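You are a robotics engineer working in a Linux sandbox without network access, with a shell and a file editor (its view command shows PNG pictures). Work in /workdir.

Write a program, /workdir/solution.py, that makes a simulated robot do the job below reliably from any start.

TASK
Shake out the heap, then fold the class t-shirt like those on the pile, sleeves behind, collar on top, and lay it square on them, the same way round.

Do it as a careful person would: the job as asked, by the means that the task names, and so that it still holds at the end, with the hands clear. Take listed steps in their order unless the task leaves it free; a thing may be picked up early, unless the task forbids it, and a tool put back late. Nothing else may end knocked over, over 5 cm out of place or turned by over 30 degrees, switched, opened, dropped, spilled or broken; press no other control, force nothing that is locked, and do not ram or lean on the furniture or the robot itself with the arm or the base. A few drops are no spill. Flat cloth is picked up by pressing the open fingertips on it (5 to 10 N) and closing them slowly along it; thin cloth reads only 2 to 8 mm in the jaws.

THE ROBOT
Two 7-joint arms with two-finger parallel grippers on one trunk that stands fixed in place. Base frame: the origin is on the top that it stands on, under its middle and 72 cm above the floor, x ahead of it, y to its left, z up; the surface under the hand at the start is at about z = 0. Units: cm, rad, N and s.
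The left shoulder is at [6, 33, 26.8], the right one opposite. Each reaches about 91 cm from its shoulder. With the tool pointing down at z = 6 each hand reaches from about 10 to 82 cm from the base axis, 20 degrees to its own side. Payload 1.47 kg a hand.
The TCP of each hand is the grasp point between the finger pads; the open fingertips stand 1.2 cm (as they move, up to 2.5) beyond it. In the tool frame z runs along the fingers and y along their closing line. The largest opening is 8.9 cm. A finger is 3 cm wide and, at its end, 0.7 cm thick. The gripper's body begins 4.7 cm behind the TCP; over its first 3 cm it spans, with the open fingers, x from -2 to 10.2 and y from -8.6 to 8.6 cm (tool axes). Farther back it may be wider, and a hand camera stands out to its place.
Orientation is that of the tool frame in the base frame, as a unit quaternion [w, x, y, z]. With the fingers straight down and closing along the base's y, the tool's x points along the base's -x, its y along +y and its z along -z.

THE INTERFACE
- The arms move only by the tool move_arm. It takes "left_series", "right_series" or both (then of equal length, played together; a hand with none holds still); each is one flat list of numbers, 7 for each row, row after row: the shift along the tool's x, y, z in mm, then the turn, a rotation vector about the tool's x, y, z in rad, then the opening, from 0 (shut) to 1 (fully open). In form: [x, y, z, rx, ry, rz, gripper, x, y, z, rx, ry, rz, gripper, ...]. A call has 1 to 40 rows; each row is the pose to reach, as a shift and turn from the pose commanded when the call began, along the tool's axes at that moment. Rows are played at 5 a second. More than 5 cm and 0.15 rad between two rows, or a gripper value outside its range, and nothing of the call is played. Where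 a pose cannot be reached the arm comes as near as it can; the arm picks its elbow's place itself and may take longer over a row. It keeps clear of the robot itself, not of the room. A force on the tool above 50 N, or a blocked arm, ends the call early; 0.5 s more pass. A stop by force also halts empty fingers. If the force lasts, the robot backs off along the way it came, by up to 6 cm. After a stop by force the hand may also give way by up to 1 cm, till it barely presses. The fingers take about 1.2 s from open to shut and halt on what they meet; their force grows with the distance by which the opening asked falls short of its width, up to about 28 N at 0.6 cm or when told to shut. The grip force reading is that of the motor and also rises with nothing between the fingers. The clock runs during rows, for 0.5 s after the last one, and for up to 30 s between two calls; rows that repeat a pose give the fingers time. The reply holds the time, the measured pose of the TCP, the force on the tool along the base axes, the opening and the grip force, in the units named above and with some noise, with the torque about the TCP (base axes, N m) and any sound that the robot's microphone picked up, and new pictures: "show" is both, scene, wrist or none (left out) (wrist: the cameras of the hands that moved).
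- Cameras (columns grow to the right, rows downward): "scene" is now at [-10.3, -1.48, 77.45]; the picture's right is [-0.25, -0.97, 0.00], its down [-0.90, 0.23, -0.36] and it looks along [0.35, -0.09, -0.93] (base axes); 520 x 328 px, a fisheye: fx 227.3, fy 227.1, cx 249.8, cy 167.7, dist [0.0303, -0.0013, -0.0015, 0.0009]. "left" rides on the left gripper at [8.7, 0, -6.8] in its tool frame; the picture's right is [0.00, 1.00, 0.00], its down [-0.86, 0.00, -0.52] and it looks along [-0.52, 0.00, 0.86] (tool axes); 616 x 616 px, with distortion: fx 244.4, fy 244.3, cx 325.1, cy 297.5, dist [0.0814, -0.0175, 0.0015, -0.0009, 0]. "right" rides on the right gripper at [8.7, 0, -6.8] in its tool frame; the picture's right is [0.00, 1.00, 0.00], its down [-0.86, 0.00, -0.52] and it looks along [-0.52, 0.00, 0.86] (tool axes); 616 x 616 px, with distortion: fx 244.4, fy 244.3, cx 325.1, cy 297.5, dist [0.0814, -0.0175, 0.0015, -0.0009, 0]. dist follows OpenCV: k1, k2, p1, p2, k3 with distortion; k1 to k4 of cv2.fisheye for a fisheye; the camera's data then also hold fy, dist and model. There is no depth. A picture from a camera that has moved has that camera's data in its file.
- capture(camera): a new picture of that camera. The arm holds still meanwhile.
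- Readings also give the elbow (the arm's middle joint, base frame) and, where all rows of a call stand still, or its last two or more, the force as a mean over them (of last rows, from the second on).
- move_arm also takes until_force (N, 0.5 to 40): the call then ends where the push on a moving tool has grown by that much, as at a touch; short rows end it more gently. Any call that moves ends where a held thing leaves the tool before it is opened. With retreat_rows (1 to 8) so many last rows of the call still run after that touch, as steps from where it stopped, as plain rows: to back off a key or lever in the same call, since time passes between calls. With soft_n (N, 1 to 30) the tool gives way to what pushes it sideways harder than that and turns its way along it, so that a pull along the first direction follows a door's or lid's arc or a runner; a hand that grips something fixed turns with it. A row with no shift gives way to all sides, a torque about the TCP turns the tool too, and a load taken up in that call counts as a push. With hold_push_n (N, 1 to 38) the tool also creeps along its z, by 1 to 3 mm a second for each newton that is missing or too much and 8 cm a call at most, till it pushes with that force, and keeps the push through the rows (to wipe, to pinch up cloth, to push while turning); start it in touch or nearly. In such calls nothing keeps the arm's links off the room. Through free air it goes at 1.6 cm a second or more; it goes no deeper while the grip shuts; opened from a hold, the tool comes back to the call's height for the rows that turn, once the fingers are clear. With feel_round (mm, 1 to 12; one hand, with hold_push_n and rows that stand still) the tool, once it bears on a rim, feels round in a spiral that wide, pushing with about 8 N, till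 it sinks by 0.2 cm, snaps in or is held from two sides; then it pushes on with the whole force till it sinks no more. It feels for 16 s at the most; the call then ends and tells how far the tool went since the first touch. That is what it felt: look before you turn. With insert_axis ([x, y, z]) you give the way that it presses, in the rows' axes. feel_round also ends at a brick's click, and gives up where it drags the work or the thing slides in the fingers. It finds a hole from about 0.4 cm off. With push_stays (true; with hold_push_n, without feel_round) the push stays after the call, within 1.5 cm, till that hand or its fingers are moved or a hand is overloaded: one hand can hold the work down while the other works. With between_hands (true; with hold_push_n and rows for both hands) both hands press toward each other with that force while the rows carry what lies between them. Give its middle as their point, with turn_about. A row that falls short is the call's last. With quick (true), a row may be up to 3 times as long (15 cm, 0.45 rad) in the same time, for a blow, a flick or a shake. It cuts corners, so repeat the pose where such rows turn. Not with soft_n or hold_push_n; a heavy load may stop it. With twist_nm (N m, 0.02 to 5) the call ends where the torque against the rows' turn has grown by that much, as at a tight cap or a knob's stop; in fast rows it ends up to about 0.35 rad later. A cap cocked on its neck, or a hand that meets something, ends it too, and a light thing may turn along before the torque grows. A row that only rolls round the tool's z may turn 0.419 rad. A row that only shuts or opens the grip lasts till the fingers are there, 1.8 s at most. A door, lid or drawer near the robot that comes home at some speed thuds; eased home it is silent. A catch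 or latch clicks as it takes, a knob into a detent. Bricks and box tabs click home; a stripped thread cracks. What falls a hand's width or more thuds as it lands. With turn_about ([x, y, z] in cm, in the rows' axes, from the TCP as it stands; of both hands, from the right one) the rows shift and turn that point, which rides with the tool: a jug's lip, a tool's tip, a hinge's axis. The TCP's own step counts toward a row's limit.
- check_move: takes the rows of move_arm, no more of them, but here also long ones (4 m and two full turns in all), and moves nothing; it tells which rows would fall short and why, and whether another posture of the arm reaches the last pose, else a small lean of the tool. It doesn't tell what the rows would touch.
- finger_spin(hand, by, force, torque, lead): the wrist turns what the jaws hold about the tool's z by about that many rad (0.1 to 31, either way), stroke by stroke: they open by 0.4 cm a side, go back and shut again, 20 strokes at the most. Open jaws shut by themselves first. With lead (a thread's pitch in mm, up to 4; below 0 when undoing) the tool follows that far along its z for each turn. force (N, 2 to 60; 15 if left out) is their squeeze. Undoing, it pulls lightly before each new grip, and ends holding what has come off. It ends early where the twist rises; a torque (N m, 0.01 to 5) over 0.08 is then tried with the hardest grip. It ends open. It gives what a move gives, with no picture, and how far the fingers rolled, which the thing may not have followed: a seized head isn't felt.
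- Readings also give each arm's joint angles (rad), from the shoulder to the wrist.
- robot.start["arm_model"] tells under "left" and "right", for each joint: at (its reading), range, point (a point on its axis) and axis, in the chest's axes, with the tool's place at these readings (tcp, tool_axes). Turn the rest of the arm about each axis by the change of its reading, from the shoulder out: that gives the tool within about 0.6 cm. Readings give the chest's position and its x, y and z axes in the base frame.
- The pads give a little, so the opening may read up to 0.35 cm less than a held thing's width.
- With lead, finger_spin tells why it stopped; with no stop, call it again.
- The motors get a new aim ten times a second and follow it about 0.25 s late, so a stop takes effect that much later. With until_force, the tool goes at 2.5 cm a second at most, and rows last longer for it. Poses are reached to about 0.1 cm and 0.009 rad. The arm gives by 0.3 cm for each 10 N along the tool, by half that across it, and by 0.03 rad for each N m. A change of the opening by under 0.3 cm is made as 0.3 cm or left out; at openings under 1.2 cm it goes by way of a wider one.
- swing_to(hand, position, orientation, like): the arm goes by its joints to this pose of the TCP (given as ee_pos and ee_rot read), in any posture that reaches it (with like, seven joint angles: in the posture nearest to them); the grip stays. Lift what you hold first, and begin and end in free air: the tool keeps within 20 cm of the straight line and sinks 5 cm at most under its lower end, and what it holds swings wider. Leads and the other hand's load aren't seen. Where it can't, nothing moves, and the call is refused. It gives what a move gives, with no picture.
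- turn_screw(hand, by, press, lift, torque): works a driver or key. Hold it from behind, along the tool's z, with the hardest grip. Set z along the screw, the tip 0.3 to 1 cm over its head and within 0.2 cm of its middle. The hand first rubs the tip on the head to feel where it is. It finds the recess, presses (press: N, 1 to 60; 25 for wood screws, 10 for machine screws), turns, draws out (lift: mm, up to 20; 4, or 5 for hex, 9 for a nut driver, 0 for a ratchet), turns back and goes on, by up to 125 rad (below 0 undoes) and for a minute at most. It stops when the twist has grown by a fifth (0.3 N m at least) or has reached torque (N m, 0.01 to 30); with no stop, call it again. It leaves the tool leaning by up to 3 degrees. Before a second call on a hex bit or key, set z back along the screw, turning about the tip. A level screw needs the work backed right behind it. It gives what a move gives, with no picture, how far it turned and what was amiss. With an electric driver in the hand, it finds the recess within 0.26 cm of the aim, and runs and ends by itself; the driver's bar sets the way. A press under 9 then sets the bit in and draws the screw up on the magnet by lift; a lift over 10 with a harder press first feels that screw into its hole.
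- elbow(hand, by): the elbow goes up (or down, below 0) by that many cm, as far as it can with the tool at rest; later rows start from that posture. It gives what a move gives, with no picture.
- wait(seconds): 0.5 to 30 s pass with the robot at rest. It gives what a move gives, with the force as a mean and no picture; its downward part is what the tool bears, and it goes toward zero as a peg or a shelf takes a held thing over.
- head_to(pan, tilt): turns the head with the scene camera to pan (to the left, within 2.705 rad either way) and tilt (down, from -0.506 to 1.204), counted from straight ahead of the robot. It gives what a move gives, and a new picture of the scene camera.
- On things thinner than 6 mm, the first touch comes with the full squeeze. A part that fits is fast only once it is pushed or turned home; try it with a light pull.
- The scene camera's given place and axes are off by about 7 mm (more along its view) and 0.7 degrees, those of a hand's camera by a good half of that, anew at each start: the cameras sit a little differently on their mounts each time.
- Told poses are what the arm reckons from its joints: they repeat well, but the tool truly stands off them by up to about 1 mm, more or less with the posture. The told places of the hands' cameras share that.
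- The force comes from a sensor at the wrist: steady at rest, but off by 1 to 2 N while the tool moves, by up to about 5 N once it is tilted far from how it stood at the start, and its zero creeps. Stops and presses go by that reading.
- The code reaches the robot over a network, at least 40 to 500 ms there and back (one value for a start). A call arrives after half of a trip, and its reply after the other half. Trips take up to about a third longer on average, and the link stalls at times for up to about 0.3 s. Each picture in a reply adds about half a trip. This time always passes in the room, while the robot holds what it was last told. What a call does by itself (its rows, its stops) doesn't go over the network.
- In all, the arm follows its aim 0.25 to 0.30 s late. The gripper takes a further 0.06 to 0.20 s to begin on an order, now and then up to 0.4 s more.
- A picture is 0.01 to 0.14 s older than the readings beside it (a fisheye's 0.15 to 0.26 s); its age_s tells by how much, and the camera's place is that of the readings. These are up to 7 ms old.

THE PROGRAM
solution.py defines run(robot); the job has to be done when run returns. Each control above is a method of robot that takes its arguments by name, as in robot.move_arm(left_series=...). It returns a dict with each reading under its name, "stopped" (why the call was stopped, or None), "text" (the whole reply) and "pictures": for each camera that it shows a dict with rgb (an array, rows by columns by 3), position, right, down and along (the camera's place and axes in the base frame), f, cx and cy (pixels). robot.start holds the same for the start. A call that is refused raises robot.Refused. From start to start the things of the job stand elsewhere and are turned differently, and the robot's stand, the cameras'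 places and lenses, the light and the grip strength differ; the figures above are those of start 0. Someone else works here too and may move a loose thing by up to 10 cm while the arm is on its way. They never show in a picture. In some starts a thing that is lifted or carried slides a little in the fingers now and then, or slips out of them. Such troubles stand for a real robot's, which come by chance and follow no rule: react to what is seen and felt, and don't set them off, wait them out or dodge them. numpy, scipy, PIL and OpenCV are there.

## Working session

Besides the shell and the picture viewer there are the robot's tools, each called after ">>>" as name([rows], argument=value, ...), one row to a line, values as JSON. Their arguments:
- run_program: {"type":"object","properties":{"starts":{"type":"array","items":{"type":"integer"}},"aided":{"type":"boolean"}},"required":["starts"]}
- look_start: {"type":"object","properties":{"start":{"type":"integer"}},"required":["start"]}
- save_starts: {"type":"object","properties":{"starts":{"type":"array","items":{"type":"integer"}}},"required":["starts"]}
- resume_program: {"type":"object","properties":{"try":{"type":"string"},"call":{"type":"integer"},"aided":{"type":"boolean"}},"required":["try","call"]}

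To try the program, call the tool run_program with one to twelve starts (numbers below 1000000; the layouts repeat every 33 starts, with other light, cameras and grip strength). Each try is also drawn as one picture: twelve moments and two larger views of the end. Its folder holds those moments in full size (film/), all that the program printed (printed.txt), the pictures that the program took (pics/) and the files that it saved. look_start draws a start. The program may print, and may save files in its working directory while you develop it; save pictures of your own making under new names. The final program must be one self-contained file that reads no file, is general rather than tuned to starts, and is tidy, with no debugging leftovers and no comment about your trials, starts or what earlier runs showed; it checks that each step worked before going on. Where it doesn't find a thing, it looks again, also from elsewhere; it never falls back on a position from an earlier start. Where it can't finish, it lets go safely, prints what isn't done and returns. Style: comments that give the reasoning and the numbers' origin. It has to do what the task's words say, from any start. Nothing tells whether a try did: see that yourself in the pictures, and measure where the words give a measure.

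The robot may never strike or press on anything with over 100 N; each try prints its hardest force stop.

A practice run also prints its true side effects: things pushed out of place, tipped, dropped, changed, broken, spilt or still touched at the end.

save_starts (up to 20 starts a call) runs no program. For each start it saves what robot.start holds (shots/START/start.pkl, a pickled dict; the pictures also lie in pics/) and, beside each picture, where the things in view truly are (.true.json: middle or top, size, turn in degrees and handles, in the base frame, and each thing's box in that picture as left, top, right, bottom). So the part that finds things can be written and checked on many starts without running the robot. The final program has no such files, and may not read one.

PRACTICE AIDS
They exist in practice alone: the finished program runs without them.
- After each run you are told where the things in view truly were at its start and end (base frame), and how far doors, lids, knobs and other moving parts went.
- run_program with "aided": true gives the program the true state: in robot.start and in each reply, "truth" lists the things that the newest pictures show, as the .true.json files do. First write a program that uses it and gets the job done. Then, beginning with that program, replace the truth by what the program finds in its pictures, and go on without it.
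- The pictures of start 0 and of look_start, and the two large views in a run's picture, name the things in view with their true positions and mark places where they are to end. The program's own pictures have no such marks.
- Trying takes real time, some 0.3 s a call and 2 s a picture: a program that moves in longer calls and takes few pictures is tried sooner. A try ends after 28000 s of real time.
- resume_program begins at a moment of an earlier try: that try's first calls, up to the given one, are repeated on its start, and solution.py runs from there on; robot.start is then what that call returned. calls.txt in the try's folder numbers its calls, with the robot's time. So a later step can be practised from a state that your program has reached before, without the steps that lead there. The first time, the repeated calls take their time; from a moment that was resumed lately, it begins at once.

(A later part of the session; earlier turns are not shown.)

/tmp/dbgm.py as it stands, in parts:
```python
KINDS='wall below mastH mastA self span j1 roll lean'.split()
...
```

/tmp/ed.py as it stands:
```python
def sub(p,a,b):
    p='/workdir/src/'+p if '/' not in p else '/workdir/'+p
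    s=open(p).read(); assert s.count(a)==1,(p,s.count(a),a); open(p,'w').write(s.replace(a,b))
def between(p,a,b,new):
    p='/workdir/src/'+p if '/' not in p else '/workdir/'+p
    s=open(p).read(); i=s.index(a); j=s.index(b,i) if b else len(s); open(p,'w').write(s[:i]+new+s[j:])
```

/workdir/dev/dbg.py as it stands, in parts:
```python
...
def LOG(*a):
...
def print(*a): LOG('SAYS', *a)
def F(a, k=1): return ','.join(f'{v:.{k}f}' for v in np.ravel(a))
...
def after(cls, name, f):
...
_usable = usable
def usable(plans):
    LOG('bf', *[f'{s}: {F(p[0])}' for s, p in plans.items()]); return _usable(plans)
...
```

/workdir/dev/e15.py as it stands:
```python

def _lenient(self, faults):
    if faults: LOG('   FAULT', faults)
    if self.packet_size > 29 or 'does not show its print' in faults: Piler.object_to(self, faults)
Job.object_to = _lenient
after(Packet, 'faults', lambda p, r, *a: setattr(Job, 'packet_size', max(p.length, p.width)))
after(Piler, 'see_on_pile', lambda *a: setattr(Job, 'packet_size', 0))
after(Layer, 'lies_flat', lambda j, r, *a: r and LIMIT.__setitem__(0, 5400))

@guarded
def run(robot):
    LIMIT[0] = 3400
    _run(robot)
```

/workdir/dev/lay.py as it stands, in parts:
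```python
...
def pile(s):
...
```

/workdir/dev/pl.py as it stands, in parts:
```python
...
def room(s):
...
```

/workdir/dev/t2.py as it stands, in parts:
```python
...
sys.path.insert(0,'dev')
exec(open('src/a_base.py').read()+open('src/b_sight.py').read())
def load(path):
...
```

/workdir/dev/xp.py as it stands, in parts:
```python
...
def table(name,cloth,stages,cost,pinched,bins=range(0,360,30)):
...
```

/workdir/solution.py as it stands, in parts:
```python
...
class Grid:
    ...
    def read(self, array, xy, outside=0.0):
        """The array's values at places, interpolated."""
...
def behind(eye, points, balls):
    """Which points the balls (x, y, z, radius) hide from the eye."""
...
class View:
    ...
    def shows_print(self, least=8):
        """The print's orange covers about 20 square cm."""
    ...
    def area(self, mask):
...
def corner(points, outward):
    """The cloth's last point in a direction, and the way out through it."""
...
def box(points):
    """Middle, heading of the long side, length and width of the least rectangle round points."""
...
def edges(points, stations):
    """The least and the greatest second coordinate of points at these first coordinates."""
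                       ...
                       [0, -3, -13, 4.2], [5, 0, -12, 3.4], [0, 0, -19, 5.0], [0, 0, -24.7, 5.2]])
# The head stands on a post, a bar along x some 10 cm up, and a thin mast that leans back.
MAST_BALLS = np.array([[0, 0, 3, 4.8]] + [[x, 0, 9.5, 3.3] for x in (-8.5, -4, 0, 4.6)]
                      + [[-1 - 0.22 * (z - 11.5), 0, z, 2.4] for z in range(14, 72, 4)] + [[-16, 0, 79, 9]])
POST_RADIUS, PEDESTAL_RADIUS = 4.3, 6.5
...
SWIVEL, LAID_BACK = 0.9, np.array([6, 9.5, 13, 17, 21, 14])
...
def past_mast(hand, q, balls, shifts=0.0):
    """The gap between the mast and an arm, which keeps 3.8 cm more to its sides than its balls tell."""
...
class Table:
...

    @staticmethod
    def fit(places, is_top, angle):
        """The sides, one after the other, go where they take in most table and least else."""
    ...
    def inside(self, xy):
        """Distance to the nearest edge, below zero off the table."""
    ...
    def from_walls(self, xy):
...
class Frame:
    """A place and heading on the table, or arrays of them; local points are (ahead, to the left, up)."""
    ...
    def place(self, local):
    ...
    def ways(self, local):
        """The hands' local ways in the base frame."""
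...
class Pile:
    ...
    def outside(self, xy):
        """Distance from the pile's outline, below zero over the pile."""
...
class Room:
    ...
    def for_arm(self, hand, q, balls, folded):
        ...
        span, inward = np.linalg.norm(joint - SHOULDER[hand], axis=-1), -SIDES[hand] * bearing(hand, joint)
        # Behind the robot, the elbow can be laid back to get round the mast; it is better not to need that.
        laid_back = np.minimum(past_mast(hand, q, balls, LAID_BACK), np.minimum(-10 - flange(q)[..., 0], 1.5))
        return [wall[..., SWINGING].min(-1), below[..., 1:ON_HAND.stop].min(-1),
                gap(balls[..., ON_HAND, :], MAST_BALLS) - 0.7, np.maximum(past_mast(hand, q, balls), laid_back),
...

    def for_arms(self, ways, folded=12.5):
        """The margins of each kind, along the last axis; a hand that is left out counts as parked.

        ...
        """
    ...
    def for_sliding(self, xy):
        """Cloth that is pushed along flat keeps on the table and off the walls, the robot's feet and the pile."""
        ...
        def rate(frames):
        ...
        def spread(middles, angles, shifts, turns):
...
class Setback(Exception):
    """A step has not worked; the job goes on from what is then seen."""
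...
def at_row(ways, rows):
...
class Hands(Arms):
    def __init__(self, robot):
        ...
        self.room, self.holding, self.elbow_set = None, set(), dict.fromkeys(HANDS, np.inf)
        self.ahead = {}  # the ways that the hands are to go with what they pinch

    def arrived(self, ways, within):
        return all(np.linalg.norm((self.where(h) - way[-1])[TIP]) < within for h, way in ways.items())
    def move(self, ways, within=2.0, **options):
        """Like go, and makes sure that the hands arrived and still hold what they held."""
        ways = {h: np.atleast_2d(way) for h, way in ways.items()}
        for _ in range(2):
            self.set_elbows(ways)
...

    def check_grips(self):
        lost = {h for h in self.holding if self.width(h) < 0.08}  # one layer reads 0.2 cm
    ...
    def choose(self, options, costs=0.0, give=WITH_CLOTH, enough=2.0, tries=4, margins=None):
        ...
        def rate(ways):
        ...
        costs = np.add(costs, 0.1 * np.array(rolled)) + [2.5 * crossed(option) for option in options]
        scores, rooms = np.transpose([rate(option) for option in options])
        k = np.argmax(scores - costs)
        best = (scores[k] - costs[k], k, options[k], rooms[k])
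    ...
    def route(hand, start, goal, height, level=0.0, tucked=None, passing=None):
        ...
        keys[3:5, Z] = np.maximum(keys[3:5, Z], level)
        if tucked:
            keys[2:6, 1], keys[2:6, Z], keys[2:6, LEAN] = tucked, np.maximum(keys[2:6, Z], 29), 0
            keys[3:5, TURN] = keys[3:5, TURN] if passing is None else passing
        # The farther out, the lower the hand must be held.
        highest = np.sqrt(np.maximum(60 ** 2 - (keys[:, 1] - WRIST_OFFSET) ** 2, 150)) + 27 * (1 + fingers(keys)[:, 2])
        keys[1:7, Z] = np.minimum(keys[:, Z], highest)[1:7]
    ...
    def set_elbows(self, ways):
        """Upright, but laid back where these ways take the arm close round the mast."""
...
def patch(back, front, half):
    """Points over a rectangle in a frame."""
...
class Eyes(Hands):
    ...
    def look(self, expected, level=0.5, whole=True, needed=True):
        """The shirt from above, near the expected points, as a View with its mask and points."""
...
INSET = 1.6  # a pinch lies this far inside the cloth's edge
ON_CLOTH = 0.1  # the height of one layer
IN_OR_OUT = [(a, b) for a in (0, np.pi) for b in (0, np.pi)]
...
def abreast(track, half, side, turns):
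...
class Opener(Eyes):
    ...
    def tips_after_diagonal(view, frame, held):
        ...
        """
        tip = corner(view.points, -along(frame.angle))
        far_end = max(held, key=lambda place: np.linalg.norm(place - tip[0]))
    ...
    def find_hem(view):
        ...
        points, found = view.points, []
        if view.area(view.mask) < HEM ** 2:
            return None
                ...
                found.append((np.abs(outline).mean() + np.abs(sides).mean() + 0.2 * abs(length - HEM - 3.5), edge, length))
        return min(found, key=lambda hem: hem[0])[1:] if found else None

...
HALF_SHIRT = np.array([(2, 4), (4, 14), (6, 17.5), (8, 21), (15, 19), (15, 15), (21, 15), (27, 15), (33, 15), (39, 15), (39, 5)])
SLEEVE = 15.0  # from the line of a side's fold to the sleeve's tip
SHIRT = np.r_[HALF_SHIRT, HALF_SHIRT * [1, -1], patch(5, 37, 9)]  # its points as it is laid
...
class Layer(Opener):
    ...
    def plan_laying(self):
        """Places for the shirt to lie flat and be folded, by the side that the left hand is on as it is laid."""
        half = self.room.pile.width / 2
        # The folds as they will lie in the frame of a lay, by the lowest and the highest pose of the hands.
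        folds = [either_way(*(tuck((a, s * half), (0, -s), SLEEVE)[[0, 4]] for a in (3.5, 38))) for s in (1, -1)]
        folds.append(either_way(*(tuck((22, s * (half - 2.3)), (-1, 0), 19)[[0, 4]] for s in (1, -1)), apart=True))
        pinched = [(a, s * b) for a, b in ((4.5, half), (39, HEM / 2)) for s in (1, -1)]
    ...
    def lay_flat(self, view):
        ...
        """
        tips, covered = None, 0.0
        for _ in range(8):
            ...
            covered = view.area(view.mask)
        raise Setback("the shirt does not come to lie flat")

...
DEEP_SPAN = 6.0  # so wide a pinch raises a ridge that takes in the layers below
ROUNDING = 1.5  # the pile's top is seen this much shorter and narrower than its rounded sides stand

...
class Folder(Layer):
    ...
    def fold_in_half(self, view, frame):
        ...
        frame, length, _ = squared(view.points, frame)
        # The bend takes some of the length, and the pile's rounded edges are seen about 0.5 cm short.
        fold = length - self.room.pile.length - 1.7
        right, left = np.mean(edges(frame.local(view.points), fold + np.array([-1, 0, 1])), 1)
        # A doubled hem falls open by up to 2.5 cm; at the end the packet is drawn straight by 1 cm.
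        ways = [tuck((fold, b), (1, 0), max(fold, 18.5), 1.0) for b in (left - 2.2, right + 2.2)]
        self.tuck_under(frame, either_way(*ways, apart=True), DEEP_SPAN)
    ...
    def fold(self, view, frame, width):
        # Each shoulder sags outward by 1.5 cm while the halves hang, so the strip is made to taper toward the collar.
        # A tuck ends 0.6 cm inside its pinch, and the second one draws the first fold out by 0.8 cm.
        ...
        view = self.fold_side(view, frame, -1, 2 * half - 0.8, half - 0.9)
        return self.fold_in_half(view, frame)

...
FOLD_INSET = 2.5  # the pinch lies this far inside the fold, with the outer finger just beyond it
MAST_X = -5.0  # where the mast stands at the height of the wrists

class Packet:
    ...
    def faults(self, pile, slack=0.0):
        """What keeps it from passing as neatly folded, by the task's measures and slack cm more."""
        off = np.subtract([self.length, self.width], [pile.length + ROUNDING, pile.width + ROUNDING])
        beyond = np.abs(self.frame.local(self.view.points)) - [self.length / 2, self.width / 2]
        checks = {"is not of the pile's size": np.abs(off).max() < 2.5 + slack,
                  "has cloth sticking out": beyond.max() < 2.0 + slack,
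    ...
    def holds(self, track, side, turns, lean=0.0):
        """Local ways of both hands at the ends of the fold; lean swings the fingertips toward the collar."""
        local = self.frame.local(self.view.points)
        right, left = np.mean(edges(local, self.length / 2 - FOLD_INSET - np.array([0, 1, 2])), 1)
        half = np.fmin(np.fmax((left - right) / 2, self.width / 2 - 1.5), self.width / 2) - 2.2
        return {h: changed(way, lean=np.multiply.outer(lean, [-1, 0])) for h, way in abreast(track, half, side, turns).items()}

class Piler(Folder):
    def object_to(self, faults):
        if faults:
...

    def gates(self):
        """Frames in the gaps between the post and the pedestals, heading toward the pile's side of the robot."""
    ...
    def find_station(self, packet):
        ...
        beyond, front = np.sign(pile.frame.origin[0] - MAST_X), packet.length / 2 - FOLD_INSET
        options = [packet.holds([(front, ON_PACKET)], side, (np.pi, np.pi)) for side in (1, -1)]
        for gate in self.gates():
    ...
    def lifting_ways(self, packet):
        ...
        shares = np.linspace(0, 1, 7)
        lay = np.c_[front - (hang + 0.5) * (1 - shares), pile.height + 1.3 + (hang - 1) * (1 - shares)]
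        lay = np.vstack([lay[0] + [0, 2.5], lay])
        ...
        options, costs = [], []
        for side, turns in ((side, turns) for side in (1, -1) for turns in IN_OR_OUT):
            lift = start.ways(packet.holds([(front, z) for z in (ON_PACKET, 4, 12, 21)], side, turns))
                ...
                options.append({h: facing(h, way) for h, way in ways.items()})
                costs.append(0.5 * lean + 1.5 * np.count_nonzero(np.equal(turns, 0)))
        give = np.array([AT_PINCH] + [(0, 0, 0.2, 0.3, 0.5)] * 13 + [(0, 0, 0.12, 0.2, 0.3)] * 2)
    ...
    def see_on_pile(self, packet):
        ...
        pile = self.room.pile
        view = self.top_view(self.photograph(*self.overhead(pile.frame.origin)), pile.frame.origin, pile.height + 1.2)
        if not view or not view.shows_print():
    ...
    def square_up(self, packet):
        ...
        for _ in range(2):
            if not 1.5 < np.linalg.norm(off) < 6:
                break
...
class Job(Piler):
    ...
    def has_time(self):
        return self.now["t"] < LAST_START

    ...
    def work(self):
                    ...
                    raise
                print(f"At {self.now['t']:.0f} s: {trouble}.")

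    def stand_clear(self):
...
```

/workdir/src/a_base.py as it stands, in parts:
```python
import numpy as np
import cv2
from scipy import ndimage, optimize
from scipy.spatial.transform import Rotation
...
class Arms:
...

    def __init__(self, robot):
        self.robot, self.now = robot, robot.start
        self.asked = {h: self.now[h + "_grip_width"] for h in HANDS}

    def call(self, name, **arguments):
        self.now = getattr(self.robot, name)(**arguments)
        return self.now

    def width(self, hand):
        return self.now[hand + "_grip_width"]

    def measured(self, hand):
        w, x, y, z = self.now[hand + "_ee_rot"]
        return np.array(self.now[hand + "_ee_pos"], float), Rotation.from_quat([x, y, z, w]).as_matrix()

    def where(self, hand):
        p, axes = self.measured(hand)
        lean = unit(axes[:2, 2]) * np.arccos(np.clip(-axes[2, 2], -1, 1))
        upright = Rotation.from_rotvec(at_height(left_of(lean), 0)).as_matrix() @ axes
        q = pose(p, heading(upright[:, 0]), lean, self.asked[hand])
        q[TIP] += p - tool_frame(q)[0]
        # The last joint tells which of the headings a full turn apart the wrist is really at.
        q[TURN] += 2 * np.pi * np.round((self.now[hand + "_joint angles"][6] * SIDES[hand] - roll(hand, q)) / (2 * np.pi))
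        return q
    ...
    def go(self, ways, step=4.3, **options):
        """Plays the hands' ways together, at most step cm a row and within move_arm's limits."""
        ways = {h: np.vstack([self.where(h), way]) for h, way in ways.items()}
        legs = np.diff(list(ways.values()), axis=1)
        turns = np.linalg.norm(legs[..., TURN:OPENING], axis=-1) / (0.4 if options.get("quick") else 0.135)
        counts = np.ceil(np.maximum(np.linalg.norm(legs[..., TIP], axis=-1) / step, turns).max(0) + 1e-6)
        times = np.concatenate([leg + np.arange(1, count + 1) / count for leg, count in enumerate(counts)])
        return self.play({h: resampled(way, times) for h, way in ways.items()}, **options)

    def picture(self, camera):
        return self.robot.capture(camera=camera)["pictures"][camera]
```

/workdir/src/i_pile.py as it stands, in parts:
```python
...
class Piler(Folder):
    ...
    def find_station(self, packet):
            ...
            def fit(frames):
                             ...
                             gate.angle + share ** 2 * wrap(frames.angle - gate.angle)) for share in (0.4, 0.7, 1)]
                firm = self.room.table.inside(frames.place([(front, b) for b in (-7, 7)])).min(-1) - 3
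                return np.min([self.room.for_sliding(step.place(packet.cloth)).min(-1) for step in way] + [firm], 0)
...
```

```bash
cd /workdir; cat > /tmp/p1.py <<'E'
import sys; sys.path.insert(0,'/tmp')
from ed import *
c,d,f,g,h,i,j=['src/'+n+'.py' for n in 'c_room d_hands f_open g_lay h_fold i_pile j_job'.split()]
sub(c,'''# The head stands on a post, a bar along x some 10 cm up, and a thin mast that leans back.
''','''# The head stands on a post, a bar along x some 10 cm up, and a thin mast that leans back.
MAST_LINE = np.poly1d([-0.22, 1.5])  # its x at a height
''')
sub(c,"[[-1 - 0.22 * (z - 11.5), 0, z, 2.4] for z","[[MAST_LINE(z), 0, z, 2.4] for z")
sub(c,'''        # Behind the robot, the elbow can be laid back to get round the mast; it is better not to need that.
        laid_back = np.minimum(past_mast(hand, q, balls, LAID_BACK), np.minimum(-10 - flange(q)[..., 0], 1.5))
''','''        # With the wrist behind the mast, the elbow can be laid back to get round it, which turns the last joint
        # on by 0.6 rad; it is better not to need that.
        mast = np.arctan2(SHOULDER["left"][1], MAST_LINE(joint[..., 2]) - SHOULDER[hand][0])
        laid_back = np.minimum.reduce([past_mast(hand, q, balls, LAID_BACK), 70 * (inward - mast) - 3,
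                                       20 * (2.3 + SIDES[hand] * roll(hand, q)), np.minimum(-10 - flange(q)[..., 0], 1.5)])
''')
sub(c,"def for_arms(self, ways, folded=12.5):","def for_arms(self, ways, folded=13.7):")
sub(d,'''        if tucked:
''','''        if tucked:
            # The mast leans back, so an arm that is to reach round it comes from farther behind.
            inward = -SIDES[hand] * keys[2:6, 0]
            keys[2:6, 0] = -SIDES[hand] * np.where((inward > 1.8) & (keys[2:6, 1] > 28), np.maximum(inward, 2.5), inward)
''')
between(d,'''        ways = {h: np.atleast_2d(way) for h, way in ways.items()}
        for _ in range(2):''','''    def check_grips''','''        ways = {h: np.vstack([self.where(h), way]) for h, way in ways.items()}
        nearest = 1
        for _ in range(2):
            self.set_elbows(at_row(ways, slice(nearest, None)))
            self.go(at_row(ways, slice(nearest, None)), **options)
            self.check_grips()
            stop = self.now["stopped"]
            if "until_force" in options or (not stop and self.arrived(ways, within)):
                return
            nearest = max(1, np.argmin(sum(np.linalg.norm((way - self.where(h))[:, TIP], axis=1) for h, way in ways.items())))
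            # Where a joint was at its end, or cloth has dropped off an open finger, it can go on from there.
            if stop and "left the tool" not in stop:
                break
        self.go(at_row(ways, slice(nearest - 1, None, -1)))  # back to where there was room
        raise Setback(stop or "a hand falls short of where it is sent")

''')
sub(d,'''        self.ahead = {}  # the ways that the hands are to go with what they pinch
''','''        self.ahead = {}  # the ways that the hands are to go with what they pinch
        self.setbacks, self.dice = 0, np.random.default_rng(0)
''')
sub(d,'''        scores, rooms = np.transpose([rate(option) for option in options])
''','''        # A step that has failed should not be tried in just the same way for ever.
        costs += self.dice.uniform(0, np.clip(0.4 * (self.setbacks - 1), 0, 1.5), len(options))
        scores, rooms = np.transpose([rate(option) for option in options])
''')
sub(j,'''                print(f"At {self.now['t']:.0f} s: {trouble}.")
''','''                self.setbacks += 1
                print(f"At {self.now['t']:.0f} s: {trouble}.")
''')
sub(j,"return self.now[\"t\"] < LAST_START","return self.now[\"t\"] < LAST_START and self.setbacks < 25")

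sub(f,'''ON_CLOTH = 0.1''','''# How far the outline of shoulders and collar stands above the line between the sleeves' tips, at even steps along it.
SHOULDER_LINE = np.array([3.6, 5.3, 6.6, 8, 9, 9.1, 8.5, 9.1, 9, 8, 6.6, 5.3, 3.6])
ON_CLOTH = 0.1''')
between(f,'''    @staticmethod
    def tips_after_diagonal''','''        tip = corner(view.points, -along(frame.angle))''','''    def sleeve_tips(self, points, to_collar):
        """They lie farthest out at 70 degrees from the way to the collar; a hand, 5 cm thick, has to get at them."""
        points = points[self.room.table.from_walls(points) > 3.5]
        return [corner(points, along(to_collar + turn)) for turn in (1.22, -1.22)] if len(points) else None

    def find_sleeves(self, view):
        """The sleeves' tips, if the outline between two corners is that of the shoulders."""
        points, found = view.points[::3], []
        for angle in np.arange(36) * np.pi / 18:
            line, span = chord(points, angle, 1.2)
            heights = edges(line.local(points)[:, ::-1], np.linspace(-0.4, 0.4, len(SHOULDER_LINE)) * span)[1]
            misfit = np.mean(np.abs(heights - SHOULDER_LINE) + 0.35 * np.abs(heights - heights[::-1])) + 0.15 * abs(span - SPAN - 3.5)
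            if misfit < 2.5:
                found.append((misfit, line))
        if not found:
            return None
        line = min(found, key=lambda entry: entry[0])[1]
        return self.sleeve_tips(view.points[line.local(view.points)[:, 0] > -6], line.angle)

    @staticmethod
    def guess_sleeves(view, frame, held):
        """Where the sleeves' tips would be if the shirt was spread by a sleeve and the far corner of its hem.

        It trails its other sleeve, which lies nearer to the hem's corner: so they are that tip and the far end.
        """
''')
between(f,'''        if view.area(view.mask) < HEM ** 2:''','''        return min(found, key=lambda hem''','''        for angle in np.arange(24) * np.pi / 12 if view.area(view.mask) > 0.7 * HEM ** 2 else ():
            edge, length = chord(points, angle, 0.75 * np.pi)
            local = edge.local(points)
            if not HEM - 3 < length < HEM + 4.7 or local[:, 0].max() < 16:
                continue
            outline = edges(local[:, ::-1], np.linspace(-0.42, 0.42, 13) * length)[0]
            sides = np.abs(edges(local, (3, 6, 9)) * [[-1], [1]] - length / 2)
            # A hem may bulge, but has no notch like a side under its sleeve; one of its corners may lie folded.
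            if -3.3 < outline.min() and outline.max() < 0.9 and sides.max(1).min() < 2.5 and sides.max() < 5.5:
                found.append((np.abs(outline).mean() + sides.mean() + 0.2 * abs(length - HEM - 3.5), edge, length))
''')
sub(f,'''def usable(plans):''','''def chord(points, angle, apart):
    """The line between the cloth's corners to either side of a heading, as a frame across it; and its length."""
    left, right = (corner(points, along(angle + turn))[0] for turn in (apart, -apart))
    return Frame((left + right) / 2, heading(left - right) - np.pi / 2), np.linalg.norm(left - right)


def usable(plans):''')
between(g,'''        tips, covered = None, 0.0''','''        raise Setback("the shirt does not come to lie flat")''','''        guess, covered, by_sleeves = None, 0.0, 0
        for _ in range(8):
            hem, tips = self.find_hem(view), self.find_sleeves(view)
            # With a corner of the hem folded in, or with the print down, it is better taken by the sleeves first.
            if hem and (by_sleeves or not tips or (hem[1] > HEM + 1.5 and view.shows_print(4))):
                laid = self.lay_by_hem(*hem)
                if laid:
                    view, by_sleeves = self.look(laid.place(SHIRT)), 0
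                    flat = self.lies_flat(view, laid)
                    if flat:
                        return view, *flat
                tips = self.find_sleeves(view) or self.sleeve_tips(view.points, laid.angle + np.pi if laid else hem[0].angle)
            side = by_sleeves < 3 and (tips or guess) and self.take_sleeves(view, tips or guess)
            by_sleeves += 1
            if not side:
                self.take_diagonal(view)
                covered, by_sleeves = 0.0, 0
            view, frame, held = self.spread([side] if side else self.spreading)
            # As long as each spreading opens it further, there is no need to begin anew.
            guess = self.guess_sleeves(view, frame, held) if view.area(view.mask) > 1.08 * covered else None
            covered = view.area(view.mask)
''')
sub(g,"SLEEVE = 15.0  # from the line of a side's fold to the sleeve's tip","SLEEVE = 14.0  # from the line of a side's fold to the sleeve's end")
sub(g,"half = self.room.pile.width / 2\n","half = self.room.pile.width / 2 - 1\n")
sub(g,"(half - 2.3)","(half - 1.5)")
between(h,'''        # Each shoulder sags''','''        return self.fold_in_half''','''        # While the halves hang, the tucked sides fall open by 1 cm each at the hem and by 1.5 cm at the shoulders,
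        # so the strip is made that much too narrow. The second tuck draws the first fold out by 0.8 cm.
        half = self.room.pile.width / 2
        view = self.fold_side(view, frame, 1, width / 2 + half - 1.0, half - 1.6)
        view = self.fold_side(view, frame, -1, 2 * half - 1.4, half - 0.8)
''')
sub(h,'''        # The bend takes some of the length, and the pile's rounded edges are seen about 0.5 cm short.
        fold = length - self.room.pile.length - 1.7''','''        fold = length - self.room.pile.length - ROUNDING - 0.9  # the bend takes some of the length''')
sub(h,"(left - 2.2, right + 2.2)","(left - SIDE_INSET, right + SIDE_INSET)")
sub(h,"ROUNDING = 1.5","SIDE_INSET = 1.9  # such a pinch lies this far inside the side, so that all of the 3 cm wide fingers is on cloth\nROUNDING = 1.5")
sub(i,"self.width / 2) - 2.2","self.width / 2) - SIDE_INSET")
sub(i,'''        """Local ways of both hands at the ends of the fold; lean swings the fingertips toward the collar."""''','''        """Local ways of both hands at the ends of the fold.

        turns count from the cameras facing each other, round toward the fold; lean swings the fingertips toward the collar.
        """''')
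sub(i,'''        return {h: changed(way, lean=np.multiply.outer(lean, [-1, 0])) for h, way in abreast(track, half, side, turns).items()}''',
'''        ways = abreast(track, half, side, np.multiply(turns, [side, -side]))
        return {h: changed(way, lean=np.multiply.outer(lean, [-1, 0])) for h, way in ways.items()}''')
sub(i,"options = [packet.holds([(front, ON_PACKET)], side, (np.pi, np.pi)) for side in (1, -1)]","options = [packet.holds([(front, ON_PACKET)], side, (2.7, 2.7)) for side in (1, -1)]")
sub(i,'''        lay = np.c_[front - (hang + 0.5) * (1 - shares), pile''','''        # Let go, the ridge in the pinches falls open, which carries the fold 1.5 cm on.
        lay = np.c_[front - 1.5 - (hang + 0.5) * (1 - shares), pile''')
sub(i,"for side, turns in ((side, turns) for side in (1, -1) for turns in IN_OR_OUT):","for side, *turns in itertools.product((1, -1), FOLD_TURNS, FOLD_TURNS):")
sub(i,"costs.append(0.5 * lean + 1.5 * np.count_nonzero(np.equal(turns, 0)))","costs.append(0.5 * lean + sum(FOLD_TURNS[turn] for turn in turns))")
sub(i,"MAST_X = -5.0","# Turns of the hands there, and their costs: best with the jaws closing across the fold and the camera outward.\nFOLD_TURNS = {np.pi: 0.0, 2.7: 0.3, 0.7: 1.0}\nMAST_X = -5.0")
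sub('src/a_base.py',"import numpy as np\nimport cv2\n","import itertools\n\nimport cv2\nimport numpy as np\n")
sub(i,'''        off = np.subtract([self.length, self.width], [pile.length + ROUNDING, pile.width + ROUNDING])
        beyond = np.abs(self.frame.local(self.view.points)) - [self.length / 2, self.width / 2]
''','''        local = self.frame.local(self.view.points)
        off = np.subtract([self.length, np.ptp(np.percentile(local[:, 1], [1, 99]))], [pile.length + ROUNDING, pile.width + ROUNDING])
        beyond = np.abs(local) - [self.length / 2, self.width / 2]
''')
between(i,'''    def object_to(self, faults):''','''    def gates(self):''','''    def __init__(self, robot):
        super().__init__(robot)
        self.last_seen = None  # the frame of the packet

    def object_to(self, faults):
        if faults:
            raise Setback("the folded shirt " + " and ".join(faults))

    def see_packet(self, near, slack=1.0):
        packet = Packet(self.look(near.place(patch(-11, 11, 10)), level=1.8), near)
        self.last_seen = packet.frame
        self.object_to(packet.faults(self.room.pile, slack))
        return packet

    def as_packet(self, view):
        """The shirt as a packet, if it was folded before and still lies so, with its print toward the fold."""
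        middle, angle, length, _ = box(view.points)
        if not self.last_seen or not view.shows_print() or length > self.room.pile.length + 6:
            return None
        packet = Packet(view, Frame(middle, max(angle + QUARTERS, key=lambda a: np.cos(a - self.last_seen.angle))))
        return packet if packet.frame.local(view.picture)[:, 0].mean() > 0 and not packet.faults(self.room.pile) else None

''')
sub(i,"pile.frame.origin, pile.height + 1.2)","pile.frame.origin, pile.height + 2.3)")
sub(i,"if not 1.5 < np.linalg.norm(off) < 6:","if not 1.7 < np.linalg.norm(off) < 6:")
E
python3 /tmp/p1.py; cat /tmp/dbgm.py; grep -n "tips_after" dev/*.py src/*.py; cat src/*.py dev/dbg.py dev/e15.py /tmp/dbgm.py > solution.py; time W=520 bash dev/mocks.sh 1 3 4 5 6 10 13 15 7 11
```

```text
KINDS='wall below mastH mastA self span j1 roll lean'.split()
def _why(self, r, *a):
    if r[2] < VARW and who(1) != 'let_go':
        m = self.margins(r[1]); names=[h[0]+k for h in ([x for x in self.holding if x not in r[1]]+list(r[1])) for k in KINDS]+['arms']*2
        LOG('   why', who(1), [(i, names[np.argmin(x)], round(float(x.min()),1)) for i,x in enumerate(m) if x.min()<0.3], {h:F(w[0,:6]) for h,w in r[1].items()})
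VARW=0
after(Hands,'choose',_why)
def _whyway(self, r, starts, goals, h):
    if r[1] > 2.5:
        ways={**{k:q for k,q in starts.items() if k not in goals},**r[0]}
        m=self.room.for_arms(ways); names=[k[0]+n for k in ways for n in KINDS]+['arms']*2
        LOG('   whyway', [(i, names[np.argmin(x)], round(float(x.min()),1)) for i,x in enumerate(m) if x.min()<0], {k:(F(starts[k][:6]),F(goals[k][:6])) for k in goals})
after(Hands,'find_way',_whyway)
== 1 bf 1: -1.6 -1: -1.3;bf 1: 1.2 -1: -0.2;final L-1: 31,20 -111 L1: 18,-23 45 S1: 20,-17 51 S-1: 37,-15 141; hem [-1]; t lr 0 0.3 0.13; station -3.6,15.0 174; T3 lr 54 -0.5 0.12; why T3 [(0, 'rmastH', -0.5)] {'left': '-11.0,22.2,0.6,-4.4,-0.0,0.1', 'right': '-12.3,9.3,0.6,4.3,0.1,0.1'}; 127 t=267.9 c=24]
== 3 bf 1: -0.3 -1: -0.2;bf 1: 1.8 -1: 0.7;final L-1: 32,-21 108 L1: 19,-22 51 S1: 22,-14 48 S-1: 43,-8 150; hem [-1]; station -3.6,13.6 168; push l 1 -1.1 0.00; why push [(2, 'lspan', -0.7), (3, 'lspan', -1.5), (4, 'lspan', -2.2), (5, 'lspan', -2.5), (6, 'lspan', -2.8), (7, 'lspan', -2.6), (8, 'lspan', -2.3), (9, 'lspan', -1.7), (10, 'lspan', -0.9), (11, 'lspan', 0.1)] {'left': '16.9,13.0,0.6,-0.2,0.0,-0.0'}; T3 lr 61 -1.7 0.19; why T3 [(0, 'rmastH', -1.7)] {'left': '-10.3,21.8,0.6,-2.5,0.1,0.0', 'right': '-12.7,8.8,0. 136 t=289.0 c=23]
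== 4 bf 1: -0.4 -1: -0.3;bf 1: 1.5 -1: 0.7;final L-1: 34,20 -108 L1: 20,-22 51 S1: 23,-13 51 S-1: 46,3 -156; hem [-1]; station -3.6,15.0 174; T3 lr 42 -0.5 0.13; why T3 [(0, 'rmastH', -0.5)] {'left': '-11.0,22.2,0.6,-4.8,0.0,0.1', 'right': '-12.3,9.3,0.6,4.3,0.1,0.1'}; 130 t=275.6 c=21]
== 5 bf 1: -0.3 -1: -0.1;bf 1: 1.8 -1: 0.9;final L-1: 32,-21 108 L1: 18,-21 51 S1: 23,-14 51 S-1: 44,5 -153; hem [-1]; station -3.6,13.6 168; push l 1 -1.1 0.00; why push [(1, 'lspan', 0.2), (2, 'lspan', -0.8), (3, 'lspan', -1.6), (4, 'lspan', -2.2), (5, 'lspan', -2.6), (6, 'lspan', -2.8), (7, 'lspan', -2.6), (8, 'lspan', -2.3), (9, 'lspan', -1.7), (10, 'lspan', -0.9), (11, 'lspan', 0.1)] {'left': '16.5,13.1,0.6,-0.2,0.0,-0.0'}; T3 lr 61 -1.4 0.16; why T3 [(0, 'rmastH', -1.4)] {'left': '-10.3,21.8,0.6,-2.6,0.1,0.0', 'ri 129 t=279.7 c=21]
== 6 bf 1: -1.4 -1: -0.9;bf 1: -0.9 -1: -0.2;final L-1: 31,20 -111 L1: 18,-23 45 S-1: 37,-15 141 S1: 18,-14 48; hem [-1]; t lr 0 0.3 0.13; station -7.6,16.2 168; T3 lr 42 1.3 0.05; 128 t=269.3 c=21]
== 10 bf 1: -1.6 -1: -1.4;bf 1: -2.6 -1: -0.3;final L-1: 32,21 -111 L1: 16,-17 48 S-1: 37,15 -141 S1: 16,18 -54; hem [1]; t lr 0 0.5 0.03; station -9.0,16.2 159; T3 lr 50 1.0 0.05; 133 t=295.3 c=23]
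== 13 bf 1: -0.4 -1: -0.3;bf 1: 1.2 -1: 0.6;final L-1: 34,20 -108 L1: 20,-22 51 S1: 22,-15 51 S-1: 43,-8 150; hem [-1]; station -3.6,15.0 174; T3 lr 42 -0.5 0.13; why T3 [(0, 'rmastH', -0.5)] {'left': '-11.0,22.2,0.6,-4.8,0.0,0.1', 'right': '-12.3,9.3,0.6,4.3,0.1,0.1'}; 130 t=279.4 c=25]
== 15 bf 1: -0.7 -1: -0.3;bf 1: 1.3 -1: 0.5;final L-1: 34,20 -108 L1: 19,-23 48 S1: 20,-15 48 S-1: 42,-10 147; hem [-1]; station -3.6,13.6 168; push l 1 -1.1 0.00; why push [(2, 'lspan', -0.7), (3, 'lspan', -1.5), (4, 'lspan', -2.2), (5, 'lspan', -2.5), (6, 'lspan', -2.8), (7, 'lspan', -2.6), (8, 'lspan', -2.3), (9, 'lspan', -1.7), (10, 'lspan', -0.9), (11, 'lspan', 0.1)] {'left': '16.9,13.0,0.6,-0.2,0.0,-0.0'}; T3 lr 50 -0.6 0.08; why T3 [(0, 'rmastH', -0.6)] {'left': '-10.3,21.8,0.6,-4.5,0.0,0.1', 'right': '-12.7,8.8,0 135 t=293.2 c=30]
== 7 bf 1: 0.7 -1: -0.5;bf 1: 3.0 -1: 3.1;final L1: -54,16 -12 L-1: -17,1 153 S-1: -20,5 141 S1: -50,19 -6; hem [-1]; station 12.0,11.9 -9; T3 lr 12 1.0 0.03; 126 t=285.4 c=29]
== 11 bf 1: 0.9 -1: -0.2;bf 1: 3.0 -1: 3.4;final L1: -54,16 -12 L-1: -18,1 153 S-1: -20,5 141 S1: -50,19 -6; hem [-1]; station 10.6,11.9 -12; T3 lr 6 1.1 0.04; 126 t=281.2 c=26]
real	2m6.913s
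user	3m56.243s
sys	0m8.405s
```

```bash
cd /workdir; cat >> /tmp/dbgm.py <<'E'
def _st(self, r, packet):
    gate, st = r; front = packet.length / 2 - FOLD_INSET; t=self.room.table
    LOG('   stwhy', 'slide', F(self.room.for_sliding(st.place(packet.cloth)).min()), 'firm', F(t.inside(st.place([(front, b) for b in (-7, 7)]))), 'pile', F(self.room.pile.outside(st.place(packet.cloth)).min()))
    for turns in ((2.7,2.7),(np.pi,2.3)):
        ways=st.ways(packet.holds([(front, ON_PACKET)], -1, turns)); m=self.room.for_arms(ways)[0]; names=[k[0]+n for k in ways for n in KINDS]+['arms']*2
        LOG('   ', [(n,round(float(x),1)) for n,x in zip(names,m) if x<2])
after(Piler,'find_station',_st)
E
cat src/*.py dev/dbg.py dev/e15.py /tmp/dbgm.py > solution.py;  W=1 bash dev/mocks.sh 1 3 13 6; for s in 1 3 13 6; do grep -A2 'stwhy' /tmp/mock$s/log.txt; grep 'why T3\|why lift\|lack\|SAYS' /tmp/mock$s/log.txt; done
```

```text
== 1 b 127 t=265.8 c=22]
== 3 b 136 t=290.1 c=24]
== 13 b 130 t=277.8 c=24]
== 6 b 128 t=273.3 c=25]
   stwhy slide 2.6 firm 2.3,11.3 pile 16.5
    [('lspan', -0.9), ('rmastH', -0.4), ('rmastA', -0.9), ('arms', 0.8), ('arms', 0.8)]
    [('lspan', -0.9), ('rmastH', -1.5), ('rmastA', -0.9), ('arms', 1.1), ('arms', 1.1)]
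   why lifting_ways [(0, 'rmastH', -0.5)] {'left': '-11.0,22.2,0.6,-4.4,-0.0,0.1', 'right': '-12.3,9.3,0.6,4.3,0.1,0.1'}
   stwhy slide -0.8 firm 2.5,10.1 pile 9.8
    [('lspan', -1.3), ('rmastH', -1.0), ('rmastA', -0.6), ('arms', 0.6), ('arms', 0.6)]
    [('lspan', -1.3), ('rmastH', -1.7), ('rmastA', -0.6), ('arms', 1.0), ('arms', 1.0)]
   why lifting_ways [(0, 'rmastH', -1.7)] {'left': '-10.3,21.8,0.6,-2.5,0.1,0.0', 'right': '-12.7,8.8,0.6,4.4,0.1,0.2'}
   stwhy slide 2.3 firm 1.9,10.7 pile 8.3
    [('lspan', -0.9), ('rmastH', -0.4), ('rmastA', -0.9), ('arms', 0.8), ('arms', 0.8)]
    [('lspan', -0.9), ('rmastH', -1.6), ('rmastA', -0.9), ('arms', 1.2), ('arms', 1.2)]
   why lifting_ways [(0, 'rmastH', -0.5)] {'left': '-11.0,22.2,0.6,-4.8,0.0,0.1', 'right': '-12.3,9.3,0.6,4.3,0.1,0.1'}
   stwhy slide 2.5 firm 4.4,11.8 pile 10.2
    [('lspan', 1.0), ('rmastA', 1.5), ('arms', 0.8), ('arms', 0.8)]
    [('lspan', 1.0), ('rmastA', 1.5), ('arms', 1.1), ('arms', 1.1)]
```

View /workdir/v/a.jpg

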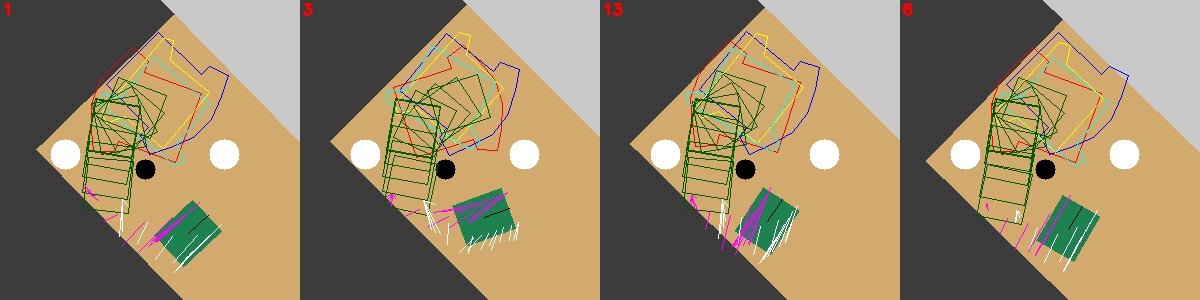

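```bash
cd /workdir; python3 - <<'E'
import sys; sys.path.insert(0,'/tmp')
from ed import *
sub('src/i_pile.py',"for b in (-7, 7)])).min(-1) - 3","for b in (-6.5, 6.5)])).min(-1) - 1.5")
E
cat dev/e17.py
```

```text
# cloth-free run on the robot: pictures of the cloth are faked after the survey
CL = [np.array([(90, 90), (91, 90), (90, 91.)])]
def inside(poly, xy):
    g = Grid((0, 0), 100, .25); im = np.zeros(g.xy.shape[:2], 'u1'); cv2.fillPoly(im, [np.round((poly - g.corner) / .25)[:, ::-1].astype('i4')], 1); i = np.clip(((xy - g.corner) / .25).astype(int), 0, 799); return im[i[..., 0], i[..., 1]] > 0
def fake(self, camera):
    self.shot = {}; PF = self.room.pile.frame
    p, ax = self.measured(camera); pic = dict(self.robot.start['pictures'][camera]); pic.update(position=p + ax @ [8.7, 0, -6.8], right=ax @ [0, 1, 0], down=ax @ unit([-.86, 0, -.52]), along=ax @ unit([-.52, 0, .86]), dist=[0] * 5)
    v, u = np.mgrid[:616, :616].astype('f4'); rays = pic['along'] + ((u - pic['cx']) / pic['f'])[..., None] * pic['right'] + ((v - pic['cy']) / pic['fy'])[..., None] * pic['down']
    hit = lambda z: (pic['position'] + rays * ((z - pic['position'][2]) / np.minimum(rays[..., 2:], -.05)))[..., :2]
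    im = np.zeros((616, 616, 3), 'u1') + np.array([190, 150, 85], 'u1'); im[inside(CL[0], hit(.8))] = (45, 100, 80)
    if len(CL) > 1: im[np.linalg.norm(hit(.8) - CL[1], axis=-1) < 3] = (210, 130, 40)
    l = PF.local(hit(self.room.pile.height)); im[(abs(l[..., 0]) < 10.9) & (abs(l[..., 1]) < 9)] = (45, 100, 80); im[(abs(l[..., 0] + 5) < 3) & (abs(l[..., 1]) < 4)] = (210, 130, 40)
    pic['rgb'] = im; return pic
def sym(p): p = np.array(p, float); return np.r_[p, p[::-1] * [1, -1]]
def hook(cls, name, f):
    o = getattr(cls, name)
    def wrapper(self, *a, **k): f(self, *a, **k); return o(self, *a, **k)
    setattr(cls, name, wrapper)
def put(p, *pr): CL[:] = [p, *pr]
hook(Opener, 'draw_out', lambda j, h, w: put(j.drawing[h].place(sym([(-5, 1), (5, 7), (30, 2)]))))
cnt = [0]
def ld(j, ways, frame):
    if who(2).endswith('<spread'):
        cnt[0] += 1; put(frame.place(sym([(0, 15), (21, 15), (25, 22), (29, 20)]) if cnt[0] > 1 else np.array([(1, 8), (22, 22), (27, 20), (27, -20), (22, -22)])))
    else:
        put(frame.place(TT), frame.place([15, 0])); lk.f = frame; lk.n = 0
TT = sym([(-1, 5), (3, 15), (7, 23), (15, 20), (15, 15.3), (40, 15.3)])
def lk(j, expected, *a, **k):
    if who(1) == 'fold_side':
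        lk.n += 1; put(lk.f.place(np.clip(TT, [-9, -8.4], [99, 99 if lk.n == 1 else 8.4])), lk.f.place([15, 0]))
    if who(2) == 'see_packet<work' and hasattr(lk, 'f'): put(lk.f.place(sym([(2, 9.8), (24.5, 8.5)])), lk.f.place([18, 0]))
hook(Opener, 'lay_down', ld)
hook(Eyes, 'look', lk)
def putp(f): put(f.place(sym([(-11.2, 9.8), (11.2, 8.5)])), f.place([5, 0]))
hook(Piler, 'push', lambda j, pk, frames: putp(frames[-1]))
hook(Piler, 'lift_onto_pile', lambda j, w: put(np.array([(90, 90), (91, 90), (90, 91.)])))
Arms.width = lambda self, h: max(0.4, self.now[h + '_grip_width'])
def _el(self, r, hand, swivel):
    if swivel: LOG('   elbow', hand, swivel, self.now[hand + '_elbow'], 'want z', F(posture(hand, self.where(hand), swivel)[1]))
after(Hands, 'set_elbow', _el)

@guarded
def run(robot):
    sid = ident(robot); LOG('layout', sid); LIMIT[0] = 1500
    j = Job(robot); j.survey(); j.zone = j.find_zone(); j.plan_laying(); j.plan_opening([-s for s in j.laying])
    Arms.picture = fake
    if j.zone[0] < 0:
        put(j.zone + along(np.arange(12) * np.pi / 6) * [9, 11])
        near = j.fold(*j.lay_flat(j.look(j.zone + patch(-9, 9, 9)))); lk.f
        put(lk.f.place(sym([(2, 9.8), (24.5, 8.5)])), lk.f.place([18, 0]))
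    else:
        g = min(j.gates(), key=lambda g: -j.room.pile.outside(g.origin)); near = Frame(g.place([-17, 0]), g.angle); putp(near)
        g = j.find_station(j.see_packet(near))[0]; near = Frame(g.place([-17, 0]), g.angle); putp(near)
    packet = j.see_packet(near)
    packet, ways = j.tow(packet)
    j.lift_onto_pile(ways)
    j.square_up(packet); j.travel({}); LOG('DONE')
```

```bash
cd /workdir; sed -i 's/9\.8), (/9.2), (/g; s/, 8\.5)\])/, 8.2)])/g; s/see_packet<work/see_packet<attempt/' dev/e17.py dev/mock.py; sed -i 's/-8\.4\]/-8.0]/; s/else 8\.4/else 8.0/' dev/e17.py dev/mock.py; cat src/*.py dev/dbg.py dev/e17.py > solution.py; python3 -c "exec(open('solution.py').read())"
```

```text
(no output)
```

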